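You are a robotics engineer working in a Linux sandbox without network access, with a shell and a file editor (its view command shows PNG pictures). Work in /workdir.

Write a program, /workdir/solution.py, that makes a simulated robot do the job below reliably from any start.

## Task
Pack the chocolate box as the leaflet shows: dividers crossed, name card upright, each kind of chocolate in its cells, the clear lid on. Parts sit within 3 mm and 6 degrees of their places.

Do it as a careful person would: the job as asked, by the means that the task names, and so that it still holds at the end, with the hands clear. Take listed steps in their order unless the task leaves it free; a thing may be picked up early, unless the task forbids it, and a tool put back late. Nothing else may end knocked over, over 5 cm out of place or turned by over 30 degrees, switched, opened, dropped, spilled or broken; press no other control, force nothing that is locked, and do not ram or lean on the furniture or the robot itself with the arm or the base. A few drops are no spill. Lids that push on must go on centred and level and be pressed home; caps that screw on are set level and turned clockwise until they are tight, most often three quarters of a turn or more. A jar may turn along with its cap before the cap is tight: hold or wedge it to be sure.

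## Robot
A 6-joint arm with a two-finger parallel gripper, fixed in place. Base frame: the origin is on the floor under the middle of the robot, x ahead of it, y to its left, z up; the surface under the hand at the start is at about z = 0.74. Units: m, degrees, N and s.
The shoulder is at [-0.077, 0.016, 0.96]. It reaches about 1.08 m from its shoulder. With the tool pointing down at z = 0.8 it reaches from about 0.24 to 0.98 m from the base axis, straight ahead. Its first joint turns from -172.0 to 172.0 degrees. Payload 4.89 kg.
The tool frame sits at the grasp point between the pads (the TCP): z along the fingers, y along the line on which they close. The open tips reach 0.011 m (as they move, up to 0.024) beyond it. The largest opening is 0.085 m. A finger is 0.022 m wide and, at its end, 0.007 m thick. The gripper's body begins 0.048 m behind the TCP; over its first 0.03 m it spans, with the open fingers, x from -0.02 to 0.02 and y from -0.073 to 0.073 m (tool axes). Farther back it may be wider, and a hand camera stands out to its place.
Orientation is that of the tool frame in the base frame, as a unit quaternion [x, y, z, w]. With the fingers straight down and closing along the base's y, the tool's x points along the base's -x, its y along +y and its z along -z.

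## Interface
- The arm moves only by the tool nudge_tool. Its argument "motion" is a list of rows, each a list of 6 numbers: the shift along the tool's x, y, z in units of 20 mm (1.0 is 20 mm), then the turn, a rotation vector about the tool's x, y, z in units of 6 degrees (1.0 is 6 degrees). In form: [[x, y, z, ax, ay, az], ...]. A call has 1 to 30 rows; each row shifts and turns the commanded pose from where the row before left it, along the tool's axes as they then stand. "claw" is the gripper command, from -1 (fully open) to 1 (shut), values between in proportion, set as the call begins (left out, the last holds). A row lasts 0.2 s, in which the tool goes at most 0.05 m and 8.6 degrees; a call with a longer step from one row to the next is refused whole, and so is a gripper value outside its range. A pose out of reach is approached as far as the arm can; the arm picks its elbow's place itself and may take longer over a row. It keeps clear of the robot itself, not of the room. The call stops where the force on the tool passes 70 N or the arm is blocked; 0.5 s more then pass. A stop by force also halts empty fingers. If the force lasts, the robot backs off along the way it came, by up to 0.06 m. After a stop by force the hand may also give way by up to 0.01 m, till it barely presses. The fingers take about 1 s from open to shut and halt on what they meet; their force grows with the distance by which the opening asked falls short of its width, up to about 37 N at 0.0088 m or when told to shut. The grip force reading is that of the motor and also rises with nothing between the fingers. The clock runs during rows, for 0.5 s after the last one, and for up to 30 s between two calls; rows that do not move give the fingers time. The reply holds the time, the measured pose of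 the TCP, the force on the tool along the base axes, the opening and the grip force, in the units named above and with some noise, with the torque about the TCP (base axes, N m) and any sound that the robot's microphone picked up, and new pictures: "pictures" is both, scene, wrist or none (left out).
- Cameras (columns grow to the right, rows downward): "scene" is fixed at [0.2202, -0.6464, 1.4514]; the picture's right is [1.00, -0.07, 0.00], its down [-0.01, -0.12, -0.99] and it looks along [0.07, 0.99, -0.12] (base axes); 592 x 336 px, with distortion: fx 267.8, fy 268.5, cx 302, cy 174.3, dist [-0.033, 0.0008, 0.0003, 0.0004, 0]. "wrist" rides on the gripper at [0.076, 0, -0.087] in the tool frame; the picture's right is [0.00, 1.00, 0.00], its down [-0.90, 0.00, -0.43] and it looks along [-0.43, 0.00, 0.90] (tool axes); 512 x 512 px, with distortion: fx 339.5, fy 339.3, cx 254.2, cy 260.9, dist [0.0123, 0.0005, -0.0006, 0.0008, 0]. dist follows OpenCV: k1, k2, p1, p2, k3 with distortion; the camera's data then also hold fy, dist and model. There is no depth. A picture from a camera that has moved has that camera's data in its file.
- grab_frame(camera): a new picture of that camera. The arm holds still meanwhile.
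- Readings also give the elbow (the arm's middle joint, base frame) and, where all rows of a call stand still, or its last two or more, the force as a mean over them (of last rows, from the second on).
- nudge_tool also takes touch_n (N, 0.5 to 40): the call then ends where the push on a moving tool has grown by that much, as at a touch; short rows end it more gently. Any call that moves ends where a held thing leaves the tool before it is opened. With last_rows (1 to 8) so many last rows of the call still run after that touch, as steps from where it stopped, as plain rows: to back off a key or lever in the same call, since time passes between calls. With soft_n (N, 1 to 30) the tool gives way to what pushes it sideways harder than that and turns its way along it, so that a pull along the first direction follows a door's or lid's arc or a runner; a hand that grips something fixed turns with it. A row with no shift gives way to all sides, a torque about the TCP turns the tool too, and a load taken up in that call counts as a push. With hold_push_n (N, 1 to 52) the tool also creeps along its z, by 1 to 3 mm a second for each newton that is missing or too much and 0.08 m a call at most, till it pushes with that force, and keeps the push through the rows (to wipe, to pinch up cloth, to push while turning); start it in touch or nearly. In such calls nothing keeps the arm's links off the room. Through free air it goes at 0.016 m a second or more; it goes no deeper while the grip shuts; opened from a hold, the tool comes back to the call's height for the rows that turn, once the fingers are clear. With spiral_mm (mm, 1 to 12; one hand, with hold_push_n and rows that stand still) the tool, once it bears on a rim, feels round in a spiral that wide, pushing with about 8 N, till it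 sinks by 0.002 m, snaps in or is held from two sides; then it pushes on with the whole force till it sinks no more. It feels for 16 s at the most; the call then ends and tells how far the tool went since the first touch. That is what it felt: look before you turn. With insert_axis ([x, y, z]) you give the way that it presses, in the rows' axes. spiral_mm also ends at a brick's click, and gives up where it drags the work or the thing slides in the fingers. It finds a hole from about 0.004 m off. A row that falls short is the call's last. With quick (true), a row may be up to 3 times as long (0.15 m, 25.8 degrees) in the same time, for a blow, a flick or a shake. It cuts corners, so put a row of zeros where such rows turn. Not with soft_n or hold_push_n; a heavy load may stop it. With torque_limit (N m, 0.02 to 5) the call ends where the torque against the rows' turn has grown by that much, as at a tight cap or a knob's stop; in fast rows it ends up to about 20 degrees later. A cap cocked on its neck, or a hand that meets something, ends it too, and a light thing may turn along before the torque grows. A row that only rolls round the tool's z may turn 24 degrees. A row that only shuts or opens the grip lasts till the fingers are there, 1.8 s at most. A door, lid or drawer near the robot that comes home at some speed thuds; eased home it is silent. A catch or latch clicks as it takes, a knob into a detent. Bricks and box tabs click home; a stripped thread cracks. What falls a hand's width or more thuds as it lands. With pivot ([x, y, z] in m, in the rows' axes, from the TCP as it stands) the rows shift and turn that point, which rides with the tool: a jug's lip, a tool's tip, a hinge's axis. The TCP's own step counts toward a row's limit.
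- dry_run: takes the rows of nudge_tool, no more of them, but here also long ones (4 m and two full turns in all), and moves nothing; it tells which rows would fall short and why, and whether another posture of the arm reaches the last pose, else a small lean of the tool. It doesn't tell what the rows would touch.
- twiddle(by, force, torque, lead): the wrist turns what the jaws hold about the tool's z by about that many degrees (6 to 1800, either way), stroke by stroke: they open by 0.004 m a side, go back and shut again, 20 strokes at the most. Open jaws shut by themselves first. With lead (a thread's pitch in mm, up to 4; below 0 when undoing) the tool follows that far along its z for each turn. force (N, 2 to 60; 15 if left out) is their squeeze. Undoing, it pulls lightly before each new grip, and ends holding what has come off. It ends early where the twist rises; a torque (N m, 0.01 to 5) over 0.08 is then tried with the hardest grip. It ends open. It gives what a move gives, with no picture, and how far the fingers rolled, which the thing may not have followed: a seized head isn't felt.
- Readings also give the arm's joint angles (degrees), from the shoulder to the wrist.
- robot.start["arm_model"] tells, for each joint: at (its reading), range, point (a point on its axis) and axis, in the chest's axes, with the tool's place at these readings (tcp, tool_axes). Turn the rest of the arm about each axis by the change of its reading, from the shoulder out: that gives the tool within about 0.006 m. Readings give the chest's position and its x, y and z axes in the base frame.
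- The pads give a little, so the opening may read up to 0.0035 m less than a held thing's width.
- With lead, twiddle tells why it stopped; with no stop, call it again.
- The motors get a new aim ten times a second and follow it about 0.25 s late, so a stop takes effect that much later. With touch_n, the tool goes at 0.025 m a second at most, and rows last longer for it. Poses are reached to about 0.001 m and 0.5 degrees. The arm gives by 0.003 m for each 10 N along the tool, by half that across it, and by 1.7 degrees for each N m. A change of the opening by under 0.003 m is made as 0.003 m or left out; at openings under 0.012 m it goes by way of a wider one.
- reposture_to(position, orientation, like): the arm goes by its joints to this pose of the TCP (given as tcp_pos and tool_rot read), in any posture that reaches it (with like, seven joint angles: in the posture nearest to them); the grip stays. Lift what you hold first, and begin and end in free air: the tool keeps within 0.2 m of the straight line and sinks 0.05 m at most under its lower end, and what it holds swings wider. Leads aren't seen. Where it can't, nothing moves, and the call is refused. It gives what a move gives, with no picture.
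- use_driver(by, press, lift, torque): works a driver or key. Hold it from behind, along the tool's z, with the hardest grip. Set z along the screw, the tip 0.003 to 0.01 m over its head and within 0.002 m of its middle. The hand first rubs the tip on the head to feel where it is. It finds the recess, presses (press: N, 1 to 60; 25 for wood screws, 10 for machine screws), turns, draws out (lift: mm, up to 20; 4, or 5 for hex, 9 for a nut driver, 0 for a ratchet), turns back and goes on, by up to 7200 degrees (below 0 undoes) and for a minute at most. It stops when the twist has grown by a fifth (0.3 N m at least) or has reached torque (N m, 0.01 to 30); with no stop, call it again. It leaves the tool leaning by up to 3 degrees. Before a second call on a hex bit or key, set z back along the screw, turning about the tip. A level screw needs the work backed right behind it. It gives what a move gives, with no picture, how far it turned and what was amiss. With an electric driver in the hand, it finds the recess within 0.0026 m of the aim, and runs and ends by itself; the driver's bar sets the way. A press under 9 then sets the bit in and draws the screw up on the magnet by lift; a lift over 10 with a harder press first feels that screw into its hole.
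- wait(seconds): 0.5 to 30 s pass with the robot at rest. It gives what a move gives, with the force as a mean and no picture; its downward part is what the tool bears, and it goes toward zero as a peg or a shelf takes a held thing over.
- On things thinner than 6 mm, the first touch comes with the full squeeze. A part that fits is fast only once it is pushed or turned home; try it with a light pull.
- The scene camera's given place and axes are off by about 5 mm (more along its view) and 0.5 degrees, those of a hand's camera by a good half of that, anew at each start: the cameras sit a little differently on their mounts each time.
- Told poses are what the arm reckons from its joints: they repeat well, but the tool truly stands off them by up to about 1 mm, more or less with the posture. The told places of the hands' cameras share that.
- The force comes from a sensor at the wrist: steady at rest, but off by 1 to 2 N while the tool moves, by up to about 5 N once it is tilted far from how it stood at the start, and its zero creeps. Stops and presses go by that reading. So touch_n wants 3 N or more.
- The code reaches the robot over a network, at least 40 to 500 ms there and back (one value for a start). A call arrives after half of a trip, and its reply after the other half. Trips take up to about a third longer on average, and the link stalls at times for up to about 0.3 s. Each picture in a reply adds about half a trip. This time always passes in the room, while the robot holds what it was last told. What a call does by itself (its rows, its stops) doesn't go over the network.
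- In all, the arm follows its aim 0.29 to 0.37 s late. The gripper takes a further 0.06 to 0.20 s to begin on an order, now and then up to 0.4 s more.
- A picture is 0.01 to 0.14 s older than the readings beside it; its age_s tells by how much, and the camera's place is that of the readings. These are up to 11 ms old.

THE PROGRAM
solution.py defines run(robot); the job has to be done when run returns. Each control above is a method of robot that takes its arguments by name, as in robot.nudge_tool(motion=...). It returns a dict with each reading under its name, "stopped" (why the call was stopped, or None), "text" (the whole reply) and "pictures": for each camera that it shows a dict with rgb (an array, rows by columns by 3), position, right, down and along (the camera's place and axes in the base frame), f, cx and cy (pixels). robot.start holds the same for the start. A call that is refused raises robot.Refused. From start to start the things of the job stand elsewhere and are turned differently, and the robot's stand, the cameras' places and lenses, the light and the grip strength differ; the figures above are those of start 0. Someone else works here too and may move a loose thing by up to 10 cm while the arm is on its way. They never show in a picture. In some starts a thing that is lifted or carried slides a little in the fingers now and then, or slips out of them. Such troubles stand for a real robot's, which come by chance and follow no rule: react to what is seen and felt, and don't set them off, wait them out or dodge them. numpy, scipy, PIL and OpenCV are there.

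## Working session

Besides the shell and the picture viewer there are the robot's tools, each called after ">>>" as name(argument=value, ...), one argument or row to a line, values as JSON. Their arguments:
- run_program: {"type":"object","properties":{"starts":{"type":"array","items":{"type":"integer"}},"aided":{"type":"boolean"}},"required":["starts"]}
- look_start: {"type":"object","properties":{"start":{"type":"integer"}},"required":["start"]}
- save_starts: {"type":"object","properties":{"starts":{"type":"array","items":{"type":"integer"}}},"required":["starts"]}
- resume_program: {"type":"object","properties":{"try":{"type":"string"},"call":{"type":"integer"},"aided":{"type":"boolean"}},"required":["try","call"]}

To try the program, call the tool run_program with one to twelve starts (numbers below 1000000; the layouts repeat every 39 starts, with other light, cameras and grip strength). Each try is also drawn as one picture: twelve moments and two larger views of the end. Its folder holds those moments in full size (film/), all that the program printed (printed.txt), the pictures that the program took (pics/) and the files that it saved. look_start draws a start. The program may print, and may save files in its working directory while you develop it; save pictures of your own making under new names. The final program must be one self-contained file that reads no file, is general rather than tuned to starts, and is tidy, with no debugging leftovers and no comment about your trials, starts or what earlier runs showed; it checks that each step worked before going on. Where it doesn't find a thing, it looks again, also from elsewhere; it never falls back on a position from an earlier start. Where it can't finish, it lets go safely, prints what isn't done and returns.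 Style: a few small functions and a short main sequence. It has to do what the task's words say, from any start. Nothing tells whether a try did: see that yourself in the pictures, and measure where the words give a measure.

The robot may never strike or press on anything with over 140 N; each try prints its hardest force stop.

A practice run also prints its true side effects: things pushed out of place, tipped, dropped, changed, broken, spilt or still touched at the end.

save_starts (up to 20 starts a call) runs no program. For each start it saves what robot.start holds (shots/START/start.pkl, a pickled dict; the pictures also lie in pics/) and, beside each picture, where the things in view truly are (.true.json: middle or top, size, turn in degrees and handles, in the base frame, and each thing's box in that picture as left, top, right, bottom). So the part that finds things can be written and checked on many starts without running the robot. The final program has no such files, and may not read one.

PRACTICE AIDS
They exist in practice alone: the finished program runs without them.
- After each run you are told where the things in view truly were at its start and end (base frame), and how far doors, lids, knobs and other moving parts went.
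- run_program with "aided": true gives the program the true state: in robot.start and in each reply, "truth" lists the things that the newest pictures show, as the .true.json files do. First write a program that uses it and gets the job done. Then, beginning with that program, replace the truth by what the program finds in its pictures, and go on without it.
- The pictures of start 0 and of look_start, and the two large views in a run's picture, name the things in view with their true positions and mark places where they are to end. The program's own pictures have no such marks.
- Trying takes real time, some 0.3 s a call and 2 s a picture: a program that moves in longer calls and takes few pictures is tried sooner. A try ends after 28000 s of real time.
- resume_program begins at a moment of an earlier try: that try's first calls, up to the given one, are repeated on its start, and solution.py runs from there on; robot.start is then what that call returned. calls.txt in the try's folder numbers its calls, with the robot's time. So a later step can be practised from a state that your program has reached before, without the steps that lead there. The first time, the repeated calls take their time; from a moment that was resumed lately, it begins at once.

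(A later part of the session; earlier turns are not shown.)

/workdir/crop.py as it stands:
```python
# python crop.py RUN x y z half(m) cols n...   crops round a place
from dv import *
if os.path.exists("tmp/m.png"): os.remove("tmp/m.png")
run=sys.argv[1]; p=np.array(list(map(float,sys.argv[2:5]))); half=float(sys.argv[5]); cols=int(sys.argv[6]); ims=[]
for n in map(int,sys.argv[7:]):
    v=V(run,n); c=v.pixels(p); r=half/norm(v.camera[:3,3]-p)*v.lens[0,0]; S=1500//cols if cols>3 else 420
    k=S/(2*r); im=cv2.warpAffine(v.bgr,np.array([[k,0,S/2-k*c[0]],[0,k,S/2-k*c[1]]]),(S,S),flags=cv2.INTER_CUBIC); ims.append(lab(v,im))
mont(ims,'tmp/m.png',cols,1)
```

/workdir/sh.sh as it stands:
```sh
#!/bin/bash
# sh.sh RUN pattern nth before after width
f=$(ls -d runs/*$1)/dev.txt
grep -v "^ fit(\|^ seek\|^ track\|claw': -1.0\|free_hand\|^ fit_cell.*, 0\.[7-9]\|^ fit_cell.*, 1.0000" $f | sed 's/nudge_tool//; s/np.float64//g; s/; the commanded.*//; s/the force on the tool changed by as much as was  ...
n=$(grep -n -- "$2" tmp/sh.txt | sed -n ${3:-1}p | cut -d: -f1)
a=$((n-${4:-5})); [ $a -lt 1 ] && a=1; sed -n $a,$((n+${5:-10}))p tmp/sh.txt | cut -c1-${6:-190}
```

>>> run_program(
  starts=[103,111,118,121,122,125],
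)

```text
start 103: the program ran to its end; ended at 1422 s after 714 calls; force stops 0; side effects: none; picture: runs/031_start103/film.png
truly, at the start (base frame, m): chocolate box middle [0.539, 0.504, 0.751], turned -37.0 degrees; long divider middle [0.323, 0.599, 0.756], turned -28.0 degrees; long divider middle [0.338, 0.628, 0.756], turned -28.0 degrees; short divider middle [0.353, 0.656, 0.756], turned -28.0 degrees; short divider middle [0.368, 0.684, 0.756], turned -28.0 degrees; short divider middle [0.383, 0.712, 0.756], turned -28.0 degrees; name card middle [0.398, 0.74, 0.764], turned -28.0 degrees; dark chocolate middle [0.537, 0.226, 0.754], turned -108.0 degrees; dark chocolate middle [0.607, 0.283, 0.754], turned -168.0 degrees; dark chocolate middle [0.73, 0.246, 0.764], turned -140.0 degrees; dark chocolate middle [0.522, 0.313, 0.754], turned 6.0 degrees; milk chocolate middle [0.882, 0.286, 0.751], turned 10.0 degrees; milk chocolate middle [0.358, 0.457, 0.751], turned -106.0 degrees; milk chocolate middle [0.772, 0.511, 0.751], turned -124.0 degrees; milk chocolate middle [0.447, 0.384, 0.751], turned -43.0 degrees; pink chocolate middle [0.809, 0.452, 0.752], turned -95.0 degrees
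truly, at the end (base frame, m): chocolate box middle [0.539, 0.503, 0.751], turned -37.0 degrees; long divider middle [0.549, 0.516, 0.753], turned -37.0 degrees; long divider middle [0.524, 0.485, 0.753], turned -37.0 degrees; short divider middle [0.536, 0.5, 0.753], turned 51.0 degrees; short divider middle [0.504, 0.524, 0.753], turned 52.0 degrees; short divider middle [0.568, 0.476, 0.753], turned 51.0 degrees; name card middle [0.576, 0.553, 0.761], turned -37.0 degrees; dark chocolate middle [0.554, 0.487, 0.759], turned -158.0 degrees; dark chocolate middle [0.513, 0.569, 0.759], turned -147.0 degrees; dark chocolate middle [0.559, 0.432, 0.759], turned -52.0 degrees; dark chocolate middle [0.521, 0.512, 0.759], turned 44.0 degrees; milk chocolate middle [0.577, 0.52, 0.756], turned 53.0 degrees; milk chocolate middle [0.585, 0.463, 0.756], turned -128.0 degrees; milk chocolate middle [0.497, 0.48, 0.756], turned -126.0 degrees; milk chocolate middle [0.489, 0.536, 0.756], turned -36.0 degrees; pink chocolate middle [0.465, 0.502, 0.757], turned -72.0 degrees
Trying again: it slipped out of the fingers
Trying again: it slipped out of the fingers
Trying again: it slipped out of the fingers
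Trying again: the dark chocolate is not between the fingers
Trying again: it slipped out of the fingers
Trying again: it slipped out of the fingers
Trying again: the dark chocolate is not between the fingers
Trying again: it slipped out of the fingers
The box is packed.

start 111: the program ran to its end; ended at 2512 s after 1192 calls; force stops 0; side effects: none; picture: runs/031_start111/film.png
truly, at the start (base frame, m): chocolate box middle [0.32, 0.616, 0.751], turned 0.0 degrees; long divider middle [0.121, 0.548, 0.756], turned 25.0 degrees; long divider middle [0.108, 0.577, 0.756], turned 25.0 degrees; short divider middle [0.094, 0.606, 0.756], turned 25.0 degrees; short divider middle [0.081, 0.635, 0.756], turned 25.0 degrees; short divider middle [0.068, 0.664, 0.756], turned 25.0 degrees; name card middle [0.054, 0.693, 0.764], turned 25.0 degrees; dark chocolate middle [0.628, 0.745, 0.754], turned 133.0 degrees; dark chocolate middle [0.547, 0.745, 0.754], turned 165.0 degrees; dark chocolate middle [0.569, 0.717, 0.753], turned 1.0 degrees; dark chocolate middle [0.417, 0.468, 0.754], turned 81.0 degrees; milk chocolate middle [0.361, 0.418, 0.751], turned 120.0 degrees; milk chocolate middle [0.6, 0.499, 0.755], turned -156.0 degrees; milk chocolate middle [0.579, 0.548, 0.761], turned 169.0 degrees; milk chocolate middle [0.581, 0.378, 0.751], turned -145.0 degrees; pink chocolate middle [0.22, 0.475, 0.752], turned 68.0 degrees
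truly, at the end (base frame, m): chocolate box middle [0.321, 0.617, 0.751], turned 0.0 degrees; long divider middle [0.321, 0.633, 0.753], turned 0.0 degrees; long divider middle [0.321, 0.593, 0.753], turned 0.0 degrees; short divider middle [0.321, 0.613, 0.753], turned 90.0 degrees; short divider middle [0.281, 0.613, 0.753], turned 90.0 degrees; short divider middle [0.361, 0.613, 0.753], turned 90.0 degrees; name card middle [0.321, 0.679, 0.761], turned 0.0 degrees; dark chocolate middle [0.382, 0.573, 0.759], turned 153.0 degrees; dark chocolate middle [0.302, 0.613, 0.759], turned 152.0 degrees; dark chocolate middle [0.342, 0.612, 0.759], turned -57.0 degrees; dark chocolate middle [0.262, 0.652, 0.759], turned 112.0 degrees; milk chocolate middle [0.34, 0.653, 0.756], turned 179.0 degrees; milk chocolate middle [0.301, 0.572, 0.756], turned 89.0 degrees; milk chocolate middle [0.261, 0.612, 0.756], turned -178.0 degrees; milk chocolate middle [0.381, 0.614, 0.756], turned -89.0 degrees; pink chocolate middle [0.38, 0.653, 0.757], turned 101.0 degrees
Trying again: it slipped out of the fingers
Trying again: the long divider is not between the fingers
Trying again: the long divider will not stand
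Trying again: it slipped out of the fingers
Trying again: it slipped out of the fingers
Trying again: it slipped out of the fingers
Trying again: the fingers met something beside the milk chocolate
Trying again: it slipped out of the fingers
Trying again: it slipped out of the fingers
Trying again: it slipped out of the fingers
Trying again: no dark chocolate is where one seemed to be
The box is packed.

start 118: the program ran to its end; ended at 2303 s after 1115 calls; force stops 0; side effects: none; picture: runs/031_start118/film.png
truly, at the start (base frame, m): chocolate box middle [0.68, 0.227, 0.751], turned 0.0 degrees; long divider middle [0.697, 0.484, 0.756], turned -93.0 degrees; long divider middle [0.729, 0.482, 0.756], turned -93.0 degrees; short divider middle [0.761, 0.48, 0.756], turned -93.0 degrees; short divider middle [0.793, 0.478, 0.756], turned -93.0 degrees; short divider middle [0.825, 0.476, 0.756], turned -93.0 degrees; name card middle [0.857, 0.474, 0.764], turned -93.0 degrees; dark chocolate middle [0.845, 0.155, 0.754], turned -141.0 degrees; dark chocolate middle [0.82, 0.073, 0.764], turned 14.0 degrees; dark chocolate middle [0.84, -0.043, 0.764], turned 127.0 degrees; dark chocolate middle [0.897, -0.089, 0.758], turned -117.0 degrees; milk chocolate middle [0.681, 0.108, 0.751], turned 56.0 degrees; milk chocolate middle [0.612, 0.056, 0.751], turned -114.0 degrees; milk chocolate middle [0.795, -0.196, 0.751], turned -9.0 degrees; milk chocolate middle [0.733, -0.172, 0.751], turned 152.0 degrees; pink chocolate middle [0.769, 0.339, 0.752], turned 65.0 degrees
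truly, at the end (base frame, m): chocolate box middle [0.682, 0.233, 0.751], turned -1.0 degrees; long divider middle [0.682, 0.249, 0.753], turned 179.0 degrees; long divider middle [0.681, 0.209, 0.753], turned 179.0 degrees; short divider middle [0.682, 0.229, 0.753], turned -91.0 degrees; short divider middle [0.642, 0.229, 0.753], turned -91.0 degrees; short divider middle [0.722, 0.229, 0.753], turned -91.0 degrees; name card middle [0.682, 0.295, 0.761], turned -1.0 degrees; dark chocolate middle [0.702, 0.228, 0.759], turned -141.0 degrees; dark chocolate middle [0.739, 0.188, 0.759], turned 148.0 degrees; dark chocolate middle [0.662, 0.228, 0.759], turned -129.0 degrees; dark chocolate middle [0.623, 0.269, 0.759], turned -45.0 degrees; milk chocolate middle [0.742, 0.228, 0.756], turned 90.0 degrees; milk chocolate middle [0.623, 0.228, 0.756], turned -1.0 degrees; milk chocolate middle [0.662, 0.189, 0.756], turned 90.0 degrees; milk chocolate middle [0.703, 0.268, 0.756], turned -88.0 degrees; pink chocolate middle [0.742, 0.267, 0.757], turned 137.0 degrees
Trying again: it slipped out of the fingers
Trying again: it slipped out of the fingers
Trying again: it slipped out of the fingers
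Trying again: it slipped out of the fingers
Trying again: it slipped out of the fingers
Trying again: it slipped out of the fingers
Trying again: it slipped out of the fingers
Trying again: there is nothing to set it down on
Trying again: there is nothing to set it down on
Trying again: there is nothing to set it down on
Trying again: there is nothing to set it down on
Trying again: there is nothing to set it down on
Trying again: there is nothing to set it down on
Trying again: there is nothing to set it down on
Not done: lid

start 121: the program ran to its end; ended at 1714 s after 840 calls; force stops 0; side effects: none; picture: runs/031_start121/film.png
truly, at the start (base frame, m): chocolate box middle [0.705, 0.031, 0.751], turned -90.0 degrees; long divider middle [0.621, 0.311, 0.756], turned -127.0 degrees; long divider middle [0.647, 0.292, 0.756], turned -127.0 degrees; short divider middle [0.673, 0.272, 0.756], turned -127.0 degrees; short divider middle [0.698, 0.253, 0.756], turned -127.0 degrees; short divider middle [0.724, 0.234, 0.756], turned -127.0 degrees; name card middle [0.749, 0.215, 0.764], turned -127.0 degrees; dark chocolate middle [0.94, -0.092, 0.754], turned -2.0 degrees; dark chocolate middle [0.732, -0.339, 0.753], turned 4.0 degrees; dark chocolate middle [0.548, -0.22, 0.754], turned -112.0 degrees; dark chocolate middle [0.618, -0.235, 0.764], turned 74.0 degrees; milk chocolate middle [0.53, 0.059, 0.751], turned 88.0 degrees; milk chocolate middle [0.589, 0.123, 0.751], turned 147.0 degrees; milk chocolate middle [0.486, 0.08, 0.751], turned 97.0 degrees; milk chocolate middle [0.761, -0.411, 0.751], turned 154.0 degrees; pink chocolate middle [0.52, -0.057, 0.752], turned 178.0 degrees
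truly, at the end (base frame, m): chocolate box middle [0.707, 0.031, 0.751], turned -90.0 degrees; long divider middle [0.723, 0.032, 0.753], turned 90.0 degrees; long divider middle [0.683, 0.032, 0.753], turned 90.0 degrees; short divider middle [0.704, 0.032, 0.753], turned -180.0 degrees; short divider middle [0.704, 0.072, 0.753], turned -180.0 degrees; short divider middle [0.704, -0.008, 0.753], turned -180.0 degrees; name card middle [0.769, 0.032, 0.761], turned -90.0 degrees; dark chocolate middle [0.663, -0.03, 0.759], turned -79.0 degrees; dark chocolate middle [0.702, 0.051, 0.759], turned -170.0 degrees; dark chocolate middle [0.742, 0.091, 0.759], turned -64.0 degrees; dark chocolate middle [0.703, 0.011, 0.759], turned 63.0 degrees; milk chocolate middle [0.703, -0.029, 0.756], turned 89.0 degrees; milk chocolate middle [0.742, 0.011, 0.756], turned -180.0 degrees; milk chocolate middle [0.704, 0.09, 0.756], turned 90.0 degrees; milk chocolate middle [0.663, 0.051, 0.756], turned 180.0 degrees; pink chocolate middle [0.743, -0.029, 0.757], turned -153.0 degrees
Trying again: no dark chocolate is where one seemed to be
Trying again: it slipped out of the fingers
Trying again: no dark chocolate is where one seemed to be
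Trying again: it slipped out of the fingers
Trying again: it slipped out of the fingers
Trying again: no dark chocolate is where one seemed to be
Trying again: no dark chocolate is where one seemed to be
Trying again: no dark chocolate is where one seemed to be
Trying again: no dark chocolate is where one seemed to be
Trying again: no dark chocolate is where one seemed to be
The box is packed.

start 122: the program ran to its end; ended at 2311 s after 1128 calls; force stops 0; side effects: none; picture: runs/031_start122/film.png
truly, at the start (base frame, m): chocolate box middle [0.383, 0.589, 0.751], turned -18.0 degrees; long divider middle [0.186, 0.492, 0.756], turned 20.0 degrees; long divider middle [0.175, 0.522, 0.756], turned 20.0 degrees; short divider middle [0.164, 0.552, 0.756], turned 20.0 degrees; short divider middle [0.153, 0.582, 0.756], turned 20.0 degrees; short divider middle [0.142, 0.612, 0.756], turned 20.0 degrees; name card middle [0.131, 0.642, 0.764], turned 20.0 degrees; dark chocolate middle [0.653, 0.66, 0.764], turned 12.0 degrees; dark chocolate middle [0.567, 0.739, 0.754], turned -169.0 degrees; dark chocolate middle [0.635, 0.732, 0.754], turned -179.0 degrees; dark chocolate middle [0.788, 0.739, 0.754], turned -156.0 degrees; milk chocolate middle [0.407, 0.433, 0.751], turned 2.0 degrees; milk chocolate middle [0.582, 0.68, 0.761], turned -27.0 degrees; milk chocolate middle [0.824, 0.503, 0.751], turned -36.0 degrees; milk chocolate middle [0.46, 0.422, 0.751], turned -114.0 degrees; pink chocolate middle [0.67, 0.555, 0.762], turned 50.0 degrees
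truly, at the end (base frame, m): chocolate box middle [0.386, 0.589, 0.751], turned -19.0 degrees; long divider middle [0.392, 0.604, 0.753], turned -19.0 degrees; long divider middle [0.378, 0.566, 0.753], turned -19.0 degrees; short divider middle [0.385, 0.585, 0.753], turned 70.0 degrees; short divider middle [0.347, 0.598, 0.753], turned 71.0 degrees; short divider middle [0.423, 0.573, 0.753], turned 71.0 degrees; name card middle [0.406, 0.648, 0.761], turned -19.0 degrees; dark chocolate middle [0.341, 0.642, 0.759], turned 24.0 degrees; dark chocolate middle [0.365, 0.592, 0.759], turned -156.0 degrees; dark chocolate middle [0.524, 0.665, 0.753], turned 69.0 degrees; dark chocolate middle [0.403, 0.578, 0.759], turned 153.0 degrees; milk chocolate middle [0.417, 0.616, 0.756], turned 73.0 degrees; milk chocolate middle [0.327, 0.605, 0.756], turned -19.0 degrees; milk chocolate middle [0.559, 0.557, 0.761], turned -26.0 degrees; milk chocolate middle [0.447, 0.562, 0.756], turned -21.0 degrees; pink chocolate middle [0.453, 0.604, 0.757], turned 152.0 degrees
Trying again: it slipped out of the fingers
Trying again: it slipped out of the fingers
Trying again: it slipped out of the fingers
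Trying again: it slipped out of the fingers
Trying again: it slipped out of the fingers
Trying again: the milk chocolate is not between the fingers
Trying again: the white chocolate is not between the fingers
Trying again: the white chocolate is not between the fingers
Trying again: the white chocolate is not between the fingers
Trying again: the white chocolate is not between the fingers
Trying again: the white chocolate is not between the fingers
Trying again: the white chocolate is not between the fingers
Trying again: the white chocolate is not between the fingers
Trying again: the white chocolate is not between the fingers
Trying again: the white chocolate is not between the fingers
Trying again: the white chocolate is not between the fingers
Trying again: the white chocolate is not between the fingers
Trying again: the white chocolate is not between the fingers
Trying again: the white chocolate is not between the fingers
Trying again: the white chocolate is not between the fingers
Trying again: the white chocolate is not between the fingers
Trying again: the white chocolate is not between the fingers
Trying again: the white chocolate is not between the fingers
Trying again: the white chocolate is not between the fingers
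Trying again: the white chocolate is not between the fingers
Trying again: the white chocolate is not between the fingers
Trying again: the white chocolate is not between the fingers
Trying again: the white chocolate is not between the fingers
Trying again: the white chocolate is not between the fingers
Trying again: the white chocolate is not between the fingers
Not done: chocolates, lid

start 125: the program ran to its end; ended at 2422 s after 1100 calls; force stops 0; side effects: none; picture: runs/031_start125/film.png
truly, at the start (base frame, m): chocolate box middle [0.262, 0.599, 0.751], turned 0.0 degrees; long divider middle [0.071, 0.573, 0.756], turned -1.0 degrees; long divider middle [0.072, 0.605, 0.756], turned -1.0 degrees; short divider middle [0.072, 0.637, 0.756], turned -1.0 degrees; short divider middle [0.073, 0.669, 0.756], turned -1.0 degrees; short divider middle [0.073, 0.701, 0.756], turned -1.0 degrees; name card middle [0.074, 0.733, 0.764], turned -1.0 degrees; dark chocolate middle [0.625, 0.778, 0.754], turned -92.0 degrees; dark chocolate middle [0.568, 0.449, 0.754], turned -164.0 degrees; dark chocolate middle [0.276, 0.452, 0.754], turned 45.0 degrees; dark chocolate middle [0.442, 0.731, 0.754], turned 103.0 degrees; milk chocolate middle [0.464, 0.586, 0.761], turned 83.0 degrees; milk chocolate middle [0.319, 0.371, 0.751], turned -135.0 degrees; milk chocolate middle [0.515, 0.462, 0.751], turned 80.0 degrees; milk chocolate middle [0.516, 0.77, 0.751], turned -76.0 degrees; pink chocolate middle [0.584, 0.571, 0.762], turned 120.0 degrees
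truly, at the end (base frame, m): chocolate box middle [0.261, 0.598, 0.751], turned -1.0 degrees; long divider middle [0.262, 0.613, 0.753], turned -1.0 degrees; long divider middle [0.261, 0.573, 0.753], turned -1.0 degrees; short divider middle [0.262, 0.594, 0.753], turned 89.0 degrees; short divider middle [0.221, 0.594, 0.753], turned 89.0 degrees; short divider middle [0.301, 0.593, 0.753], turned 89.0 degrees; name card middle [0.261, 0.66, 0.761], turned -1.0 degrees; dark chocolate middle [0.24, 0.594, 0.759], turned -46.0 degrees; dark chocolate middle [0.281, 0.592, 0.759], turned 169.0 degrees; dark chocolate middle [0.32, 0.554, 0.759], turned 45.0 degrees; dark chocolate middle [0.201, 0.635, 0.759], turned 119.0 degrees; milk chocolate middle [0.32, 0.594, 0.756], turned 91.0 degrees; milk chocolate middle [0.201, 0.594, 0.756], turned -90.0 degrees; milk chocolate middle [0.281, 0.634, 0.756], turned -91.0 degrees; milk chocolate middle [0.24, 0.554, 0.756], turned 90.0 degrees; pink chocolate middle [0.199, 0.553, 0.757], turned 163.0 degrees
Trying again: it slipped out of the fingers
Trying again: it slipped out of the fingers
Trying again: no white chocolate is where one seemed to be
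Trying again: it slipped out of the fingers
Trying again: it slipped out of the fingers
Trying again: it slipped out of the fingers
Trying again: it slipped out of the fingers
Trying again: it slipped out of the fingers
Trying again: it slipped out of the fingers
Trying again: it slipped out of the fingers
Trying again: it slipped out of the fingers
Trying again: it slipped out of the fingers
Trying again: it slipped out of the fingers
The box is packed.
```

```bash
cd /workdir && ./sh.sh 031_start118 "nothing to set" 1 32 22 190; echo; echo =====; grep -n "find_stray.*white\|find_on_top" runs/031_start122/dev.txt | head -3; ./sh.sh 031_start122 "find_stray.*white" 1 14 22 170
```

```text
look #845
 fit_cell((.), box [682.3, 233.1, 740.0] yaw -0.31 tilt 0.0, .) -> ([0.0004, 0.0002], 0.6875)
 review(., .) -> .
 find_stray(., .) -> None
PLACE name card [-0.6, 0.4, 0.2] 1.0
 in_place(., name card, box [682.3, 233.1, 740.0] yaw -0.31 tilt 0.0) -> True
look #847
 plan_lid(.) -> ([11.6, -0.0, 57.0] yaw 90.00 tilt 164.0, 0.0680)
   #848  {'claw': -0.882} tcp [0.944, 0.2206, 0.8993] F [0.2, -0.4, 0.3] w 0.08 g 0.0
look #851 #853
   #854  {'touch_n': 5} tcp [0.9748, 0.2303, 0.7975] F [0.5, -0.1, 0.5] w 0.08 g 0.0
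 lower(., [974.6, 230.8, 798.0] yaw -179.79 tilt 164.0, 5) -> -0.0005
   #855  {'claw': 1.0} tcp [0.9747, 0.2303, 0.7976] F [0.7, -0.1, 0.5] w 0.068 g 24.8
look #858
 take_lid(., .) -> [11.6, -0.0, 56.7] yaw 89.90 tilt 164.1
DROP at [804.2, 229.6, 854.9] yaw -127.66 tilt 164.1
   #860  {'claw': -0.882} tcp [0.8047, 0.2297, 0.8546] F [1.1, -0.8, 0.5] w 0.0804 g 0.0
   #861  {'claw': 1.0} tcp [0.8047, 0.2297, 0.8545] F [1.2, -0.6, 0.4] w 0.0 g 18.9
 put_lid_on TROUBLE it slipped out of the fingers
 close_box TROUBLE it slipped out of the fingers
look #867 #869 #871 #873 #875 #877 #879
 find_fallen(., ., lid [979.2, 230.8, 740.0] yaw 90.21 tilt 0.0, (., ., 0.0500), ((#, #, #, #)), ([0.0, 0.0, 0.0] yaw 0.00 tilt 0.0, [0.0, 0.0, 0.0] yaw 0.00 tilt 12.0, [0.0, 0.0, 0.0] yaw 0
 plan_lid(.) -> ([0.0, -0.0, 63.5] yaw -0.00 tilt 180.0, 0.0160)
   #880  {'claw': 0.341} tcp [0.8176, 0.185, 0.9129] F [0.3, 0.0, 0.5] w 0.0283 g 0.1
look #883 #885
   #886  {'touch_n': 5} tcp [0.8236, 0.2308, 0.8229] F [0.1, -0.3, 0.9] w 0.0283 g 0.0
 lower(., [823.6, 230.4, 822.6] yaw 144.22 tilt 166.9, 5) -> 0.0003
   #887  {'claw': 1.0} tcp [0.8236, 0.2308, 0.8229] F [0.0, -0.2, 0.9] w 0.016 g 25.1
look #890
 take_lid(., .) -> [0.1, 0.2, 63.8] yaw -0.15 tilt 179.9
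   #892  {'touch_n': 4} tcp [0.954, 0.2244, 0.8134] F [-0.4, 0.0, -0.2] w 0.016 g 25.4
 lower(., [980.4, 230.8, 795.8] yaw -89.91 tilt 179.9) -> 0.0176
 recover_lid TROUBLE there is nothing to set it down on
 close_box TROUBLE there is nothing to set it down on
   #895  {'touch_n': 4} tcp [0.8244, 0.2305, 0.8228] F [-0.2, -0.1, 2.6] w 0.016 g 25.0
 lower(., [823.6, 230.5, 822.6] yaw 144.22 tilt 166.9) -> 0.0002
   #896  {'claw': 0.412} tcp [0.8245, 0.2304, 0.8219] F [-0.2, -0.3, 0.6] w 0.0253 g 0.0
look #903 #905 #907 #909 #911 #913 #915
 find_fallen(., ., lid [811.1, 237.5, 760.7] yaw 144.22 tilt 13.1, (., ., 0.0500), ((#, #, #, #)), ([0.0, 0.0, 0.0] yaw 0.00 tilt 0.0, [0.0, 0.0, 0.0] yaw 0.00 tilt 12.0, [0.0, 0.0, 0.0] yaw
 plan_lid(.) -> ([0.0, -0.0, 63.5] yaw -0.00 tilt 180.0, 0.0160)
   #916  {'claw': 0.341} tcp [0.8215, 0.1955, 0.9129] F [0.2, 0.1, 0.7] w 0.0279 g 0.1
look #919 #921
   #922  {'touch_n': 5} tcp [0.8256, 0.2302, 0.8222] F [-0.2, 0.0, 1.1] w 0.0279 g 0.1
 lower(., [824.9, 230.6, 822.5] yaw 144.52 tilt 166.8, 5) -> -0.0003
   #923  {'claw': 1.0} tcp [0.8257, 0.2302, 0.8221] F [-0.2, 0.2, 1.1] w 0.016 g 24.3
look #926
 take_lid(., .) -> [1.2, 0.4, 63.3] yaw -0.01 tilt 179.7
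   #928  {'touch_n': 4} tcp [0.9544, 0.2252, 0.8124] F [0.5, 0.0, -0.4] w 0.016 g 24.6
 lower(., [980.7, 231.8, 795.3] yaw -89.77 tilt 179.7) -> 0.0171
 recover_lid TROUBLE there is nothing to set it down on
 close_box TROUBLE there is nothing to set it down on
   #931  {'touch_n': 4} tcp [0.8259, 0.2304, 0.8222] F [0.3, 0.2, 1.6] w 0.016 g 25.0
 lower(., [825.0, 230.5, 822.5] yaw 144.52 tilt 166.8) -> -0.0003
   #932  {'claw': 0.412} tcp [0.8259, 0.2304, 0.8222] F [0.0, 0.1, 0.7] w 0.0253 g 0.0
look #939 #941 #943 #945 #947 #949 #951

=====
667: find_stray(., .) -> (white chocolate, [0.3765, 0.6306, 0.764]) [0.2s]
696: find_stray(., .) -> (white chocolate, [0.3827, 0.6289, 0.764]) [0.2s]
725: find_stray(., .) -> (white chocolate, [0.3827, 0.6287, 0.764]) [0.1s]
look #545 #547 #549 #551
 middle_of((., ., .), ., [0.4418, 0.5662, 0.764]) -> [0.4403, 0.5662, 0.762]
   #552  {'claw': 0.129} tcp [0.431, 0.5739, 0.847] F [-0.9, -0.3, -0.9] w 0.0372 g 0.1
   #555  {'touch_n': 4} tcp [0.441, 0.5656, 0.7851] F [-1.4, 0.3, 0.2] w 0.0376 g 0.1
 lower(., [440.3, 566.2, 785.4] yaw -150.00 tilt 180.0) -> -0.0003
   #556  {'claw': 1.0} tcp [0.4412, 0.5665, 0.7903] F [-0.9, -0.1, 0.9] w 0.0 g 20.7 STOP stopped in row 3: the held thing left the tool
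   #557  {} tcp [0.4412, 0.5665, 0.7904] F [-0.6, -0.1, 0.3] w 0.0 g 22.1 STOP stopped in row 2: the held thing left the tool
   #558  {'claw': 0.812} tcp [0.4412, 0.5664, 0.7907] F [-0.8, -0.7, 0.7] w 0.008 g 0.3
 lift_out TROUBLE the milk chocolate is not between the fingers
 clear_stray TROUBLE the milk chocolate is not between the fingers
look #564
 fit_cell((.), box [385.5, 587.6, 740.0] yaw -18.57 tilt 0.0, .) -> ([-0.0019, 0.0021], 0.6757)
look #566 #568 #570
 review(., .) -> .
 find_stray(., .) -> (white chocolate, [0.3765, 0.6306, 0.764])
PLACE name card [0.5, 0.4, 0.3] 1.0
 in_place(., name card, box [385.5, 587.6, 740.0] yaw -18.57 tilt 0.0) -> True
look #572 #574 #576 #578
 middle_of((., ., .), ., [0.3765, 0.6306, 0.764]) -> [0.3765, 0.6321, 0.756]
   #579  {'claw': 0.129} tcp [0.3644, 0.637, 0.8471] F [-0.4, -0.8, -1.2] w 0.0367 g 0.1
   #582  {'touch_n': 4} tcp [0.3771, 0.6324, 0.7869] F [-0.8, -0.4, 0.1] w 0.0367 g 0.0 STOP stopped in row 16: TOUCH
 lower(., [376.5, 632.1, 785.4] yaw -105.00 tilt 180.0) -> 0.0015
   #584  {'claw': 1.0} tcp [0.3768, 0.6324, 0.7894] F [-1.2, -1.0, 2.5] w 0.0 g 20.8
   #586  {'claw': 0.812} tcp [0.377, 0.6319, 0.7897] F [-2.0, -0.1, 2.3] w 0.0076 g 0.1
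 lift_out TROUBLE the white chocolate is not between the fingers
 clear_stray TROUBLE the white chocolate is not between the fingers
look #592 #594
 review(., .) -> .
 find_stray(., .) -> (white chocolate, [0.3827, 0.6289, 0.764])
PLACE name card [0.5, 0.4, 0.4] 1.0
 in_place(., name card, box [385.7, 587.9, 740.0] yaw -18.61 tilt 0.0) -> True
look #596 #598 #600 #602
 middle_of((., ., .), ., [0.3827, 0.6289, 0.764]) -> [0.3827, 0.6289, 0.756]
   #603  {'claw': 0.129} tcp [0.3709, 0.6355, 0.8472] F [-1.4, -0.3, -0.4] w 0.0372 g 0.1
   #606  {'touch_n': 4} tcp [0.3833, 0.6287, 0.7991] F [-0.5, 0.0, 0.7] w 0.0372 g 0.3 STOP stopped in row 12: TOUCH
 lower(., [382.7, 628.9, 785.4] yaw -150.00 tilt 180.0) -> 0.0137
   #608  {'claw': 1.0} tcp [0.3835, 0.6285, 0.8002] F [-0.7, -0.3, -1.0] w 0.0 g 23.7
```

```bash
cd /workdir && python crop.py 031_start122 0.38 0.628 0.76 0.06 4 564 574 576 578 592 598 600 602; grep "claw': 1.0\|touch_n\|^ lower\|middle_of" runs/031_start122/dev.txt | tail -40 | sed 's/nudge_tool//; s/; the commanded.*//; s/the force on the tool changed by as much as was asked/TOUCH/' | cut -c1-150 | head -24
```

```text
 middle_of((., ., .), ., [0.3839, 0.6289, 0.764]) -> [0.3839, 0.6304, 0.756] [0.3s]
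   #912  {'touch_n': 4} tcp [0.3843, 0.6307, 0.7992] F [-1.0, -0.9, 0.2] w 0.0372 g 0.3 STOP stopped in row 12: TOUCH
 lower(., [383.9, 630.4, 785.4] yaw -150.00 tilt 180.0) -> 0.0138 [0.0s]
   #914  {'claw': 1.0} tcp [0.3844, 0.6309, 0.8003] F [-0.6, -0.4, -0.6] w 0.0 g 24.0 STOP None []
 middle_of((., ., .), ., [0.3838, 0.629, 0.764]) -> [0.3838, 0.6305, 0.756] [0.3s]
   #936  {'touch_n': 4} tcp [0.3842, 0.6307, 0.7992] F [-0.7, -0.8, 0.4] w 0.0372 g 0.0 STOP stopped in row 11: TOUCH
 lower(., [383.8, 630.5, 785.4] yaw -75.00 tilt 180.0) -> 0.0138 [0.0s]
   #938  {'claw': 1.0} tcp [0.3842, 0.6305, 0.8003] F [-0.5, -0.6, -0.8] w 0.0 g 24.3 STOP None []
 middle_of((., ., .), ., [0.3839, 0.6289, 0.764]) -> [0.3839, 0.6304, 0.756] [0.3s]
   #960  {'touch_n': 4} tcp [0.3844, 0.631, 0.7994] F [-0.5, -1.3, -0.5] w 0.0367 g 0.0 STOP stopped in row 12: TOUCH
 lower(., [383.9, 630.4, 785.4] yaw -45.00 tilt 180.0) -> 0.0140 [0.0s]
   #962  {'claw': 1.0} tcp [0.3845, 0.6311, 0.8002] F [0.0, -0.9, -1.1] w 0.0 g 25.0 STOP None []
 middle_of((., ., .), ., [0.3837, 0.6288, 0.764]) -> [0.3837, 0.6303, 0.756] [0.3s]
   #984  {'touch_n': 4} tcp [0.3836, 0.6299, 0.7891] F [-0.4, -0.9, -0.5] w 0.0372 g 0.2 STOP stopped in row 16: TOUCH
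 lower(., [383.7, 630.3, 785.4] yaw -120.00 tilt 180.0) -> 0.0037 [0.0s]
   #986  {'claw': 1.0} tcp [0.3837, 0.6299, 0.7902] F [-0.4, -0.7, -1.4] w 0.0 g 22.6 STOP None []
 middle_of((., ., .), ., [0.3838, 0.6287, 0.764]) -> [0.3838, 0.6302, 0.756] [0.3s]
   #1008  {'touch_n': 4} tcp [0.3845, 0.6308, 0.7993] F [-0.8, -0.8, -0.4] w 0.0367 g 0.1 STOP stopped in row 12: TOUCH
 lower(., [383.8, 630.2, 785.4] yaw 165.00 tilt 180.0) -> 0.0139 [0.0s]
   #1010  {'claw': 1.0} tcp [0.3841, 0.6296, 0.8003] F [-0.5, -0.6, -1.5] w 0.0 g 25.3 STOP None []
 middle_of((., ., .), ., [0.3838, 0.629, 0.764]) -> [0.3838, 0.6305, 0.756] [0.3s]
   #1030  {'touch_n': 4} tcp [0.3842, 0.631, 0.7992] F [-0.5, -0.7, 0.0] w 0.0372 g 0.4 STOP stopped in row 12: TOUCH
 lower(., [383.8, 630.5, 785.4] yaw -150.00 tilt 180.0) -> 0.0138 [0.0s]
   #1032  {'claw': 1.0} tcp [0.3843, 0.6309, 0.8002] F [-0.5, -0.6, -1.0] w 0.0 g 22.7 STOP None []
```

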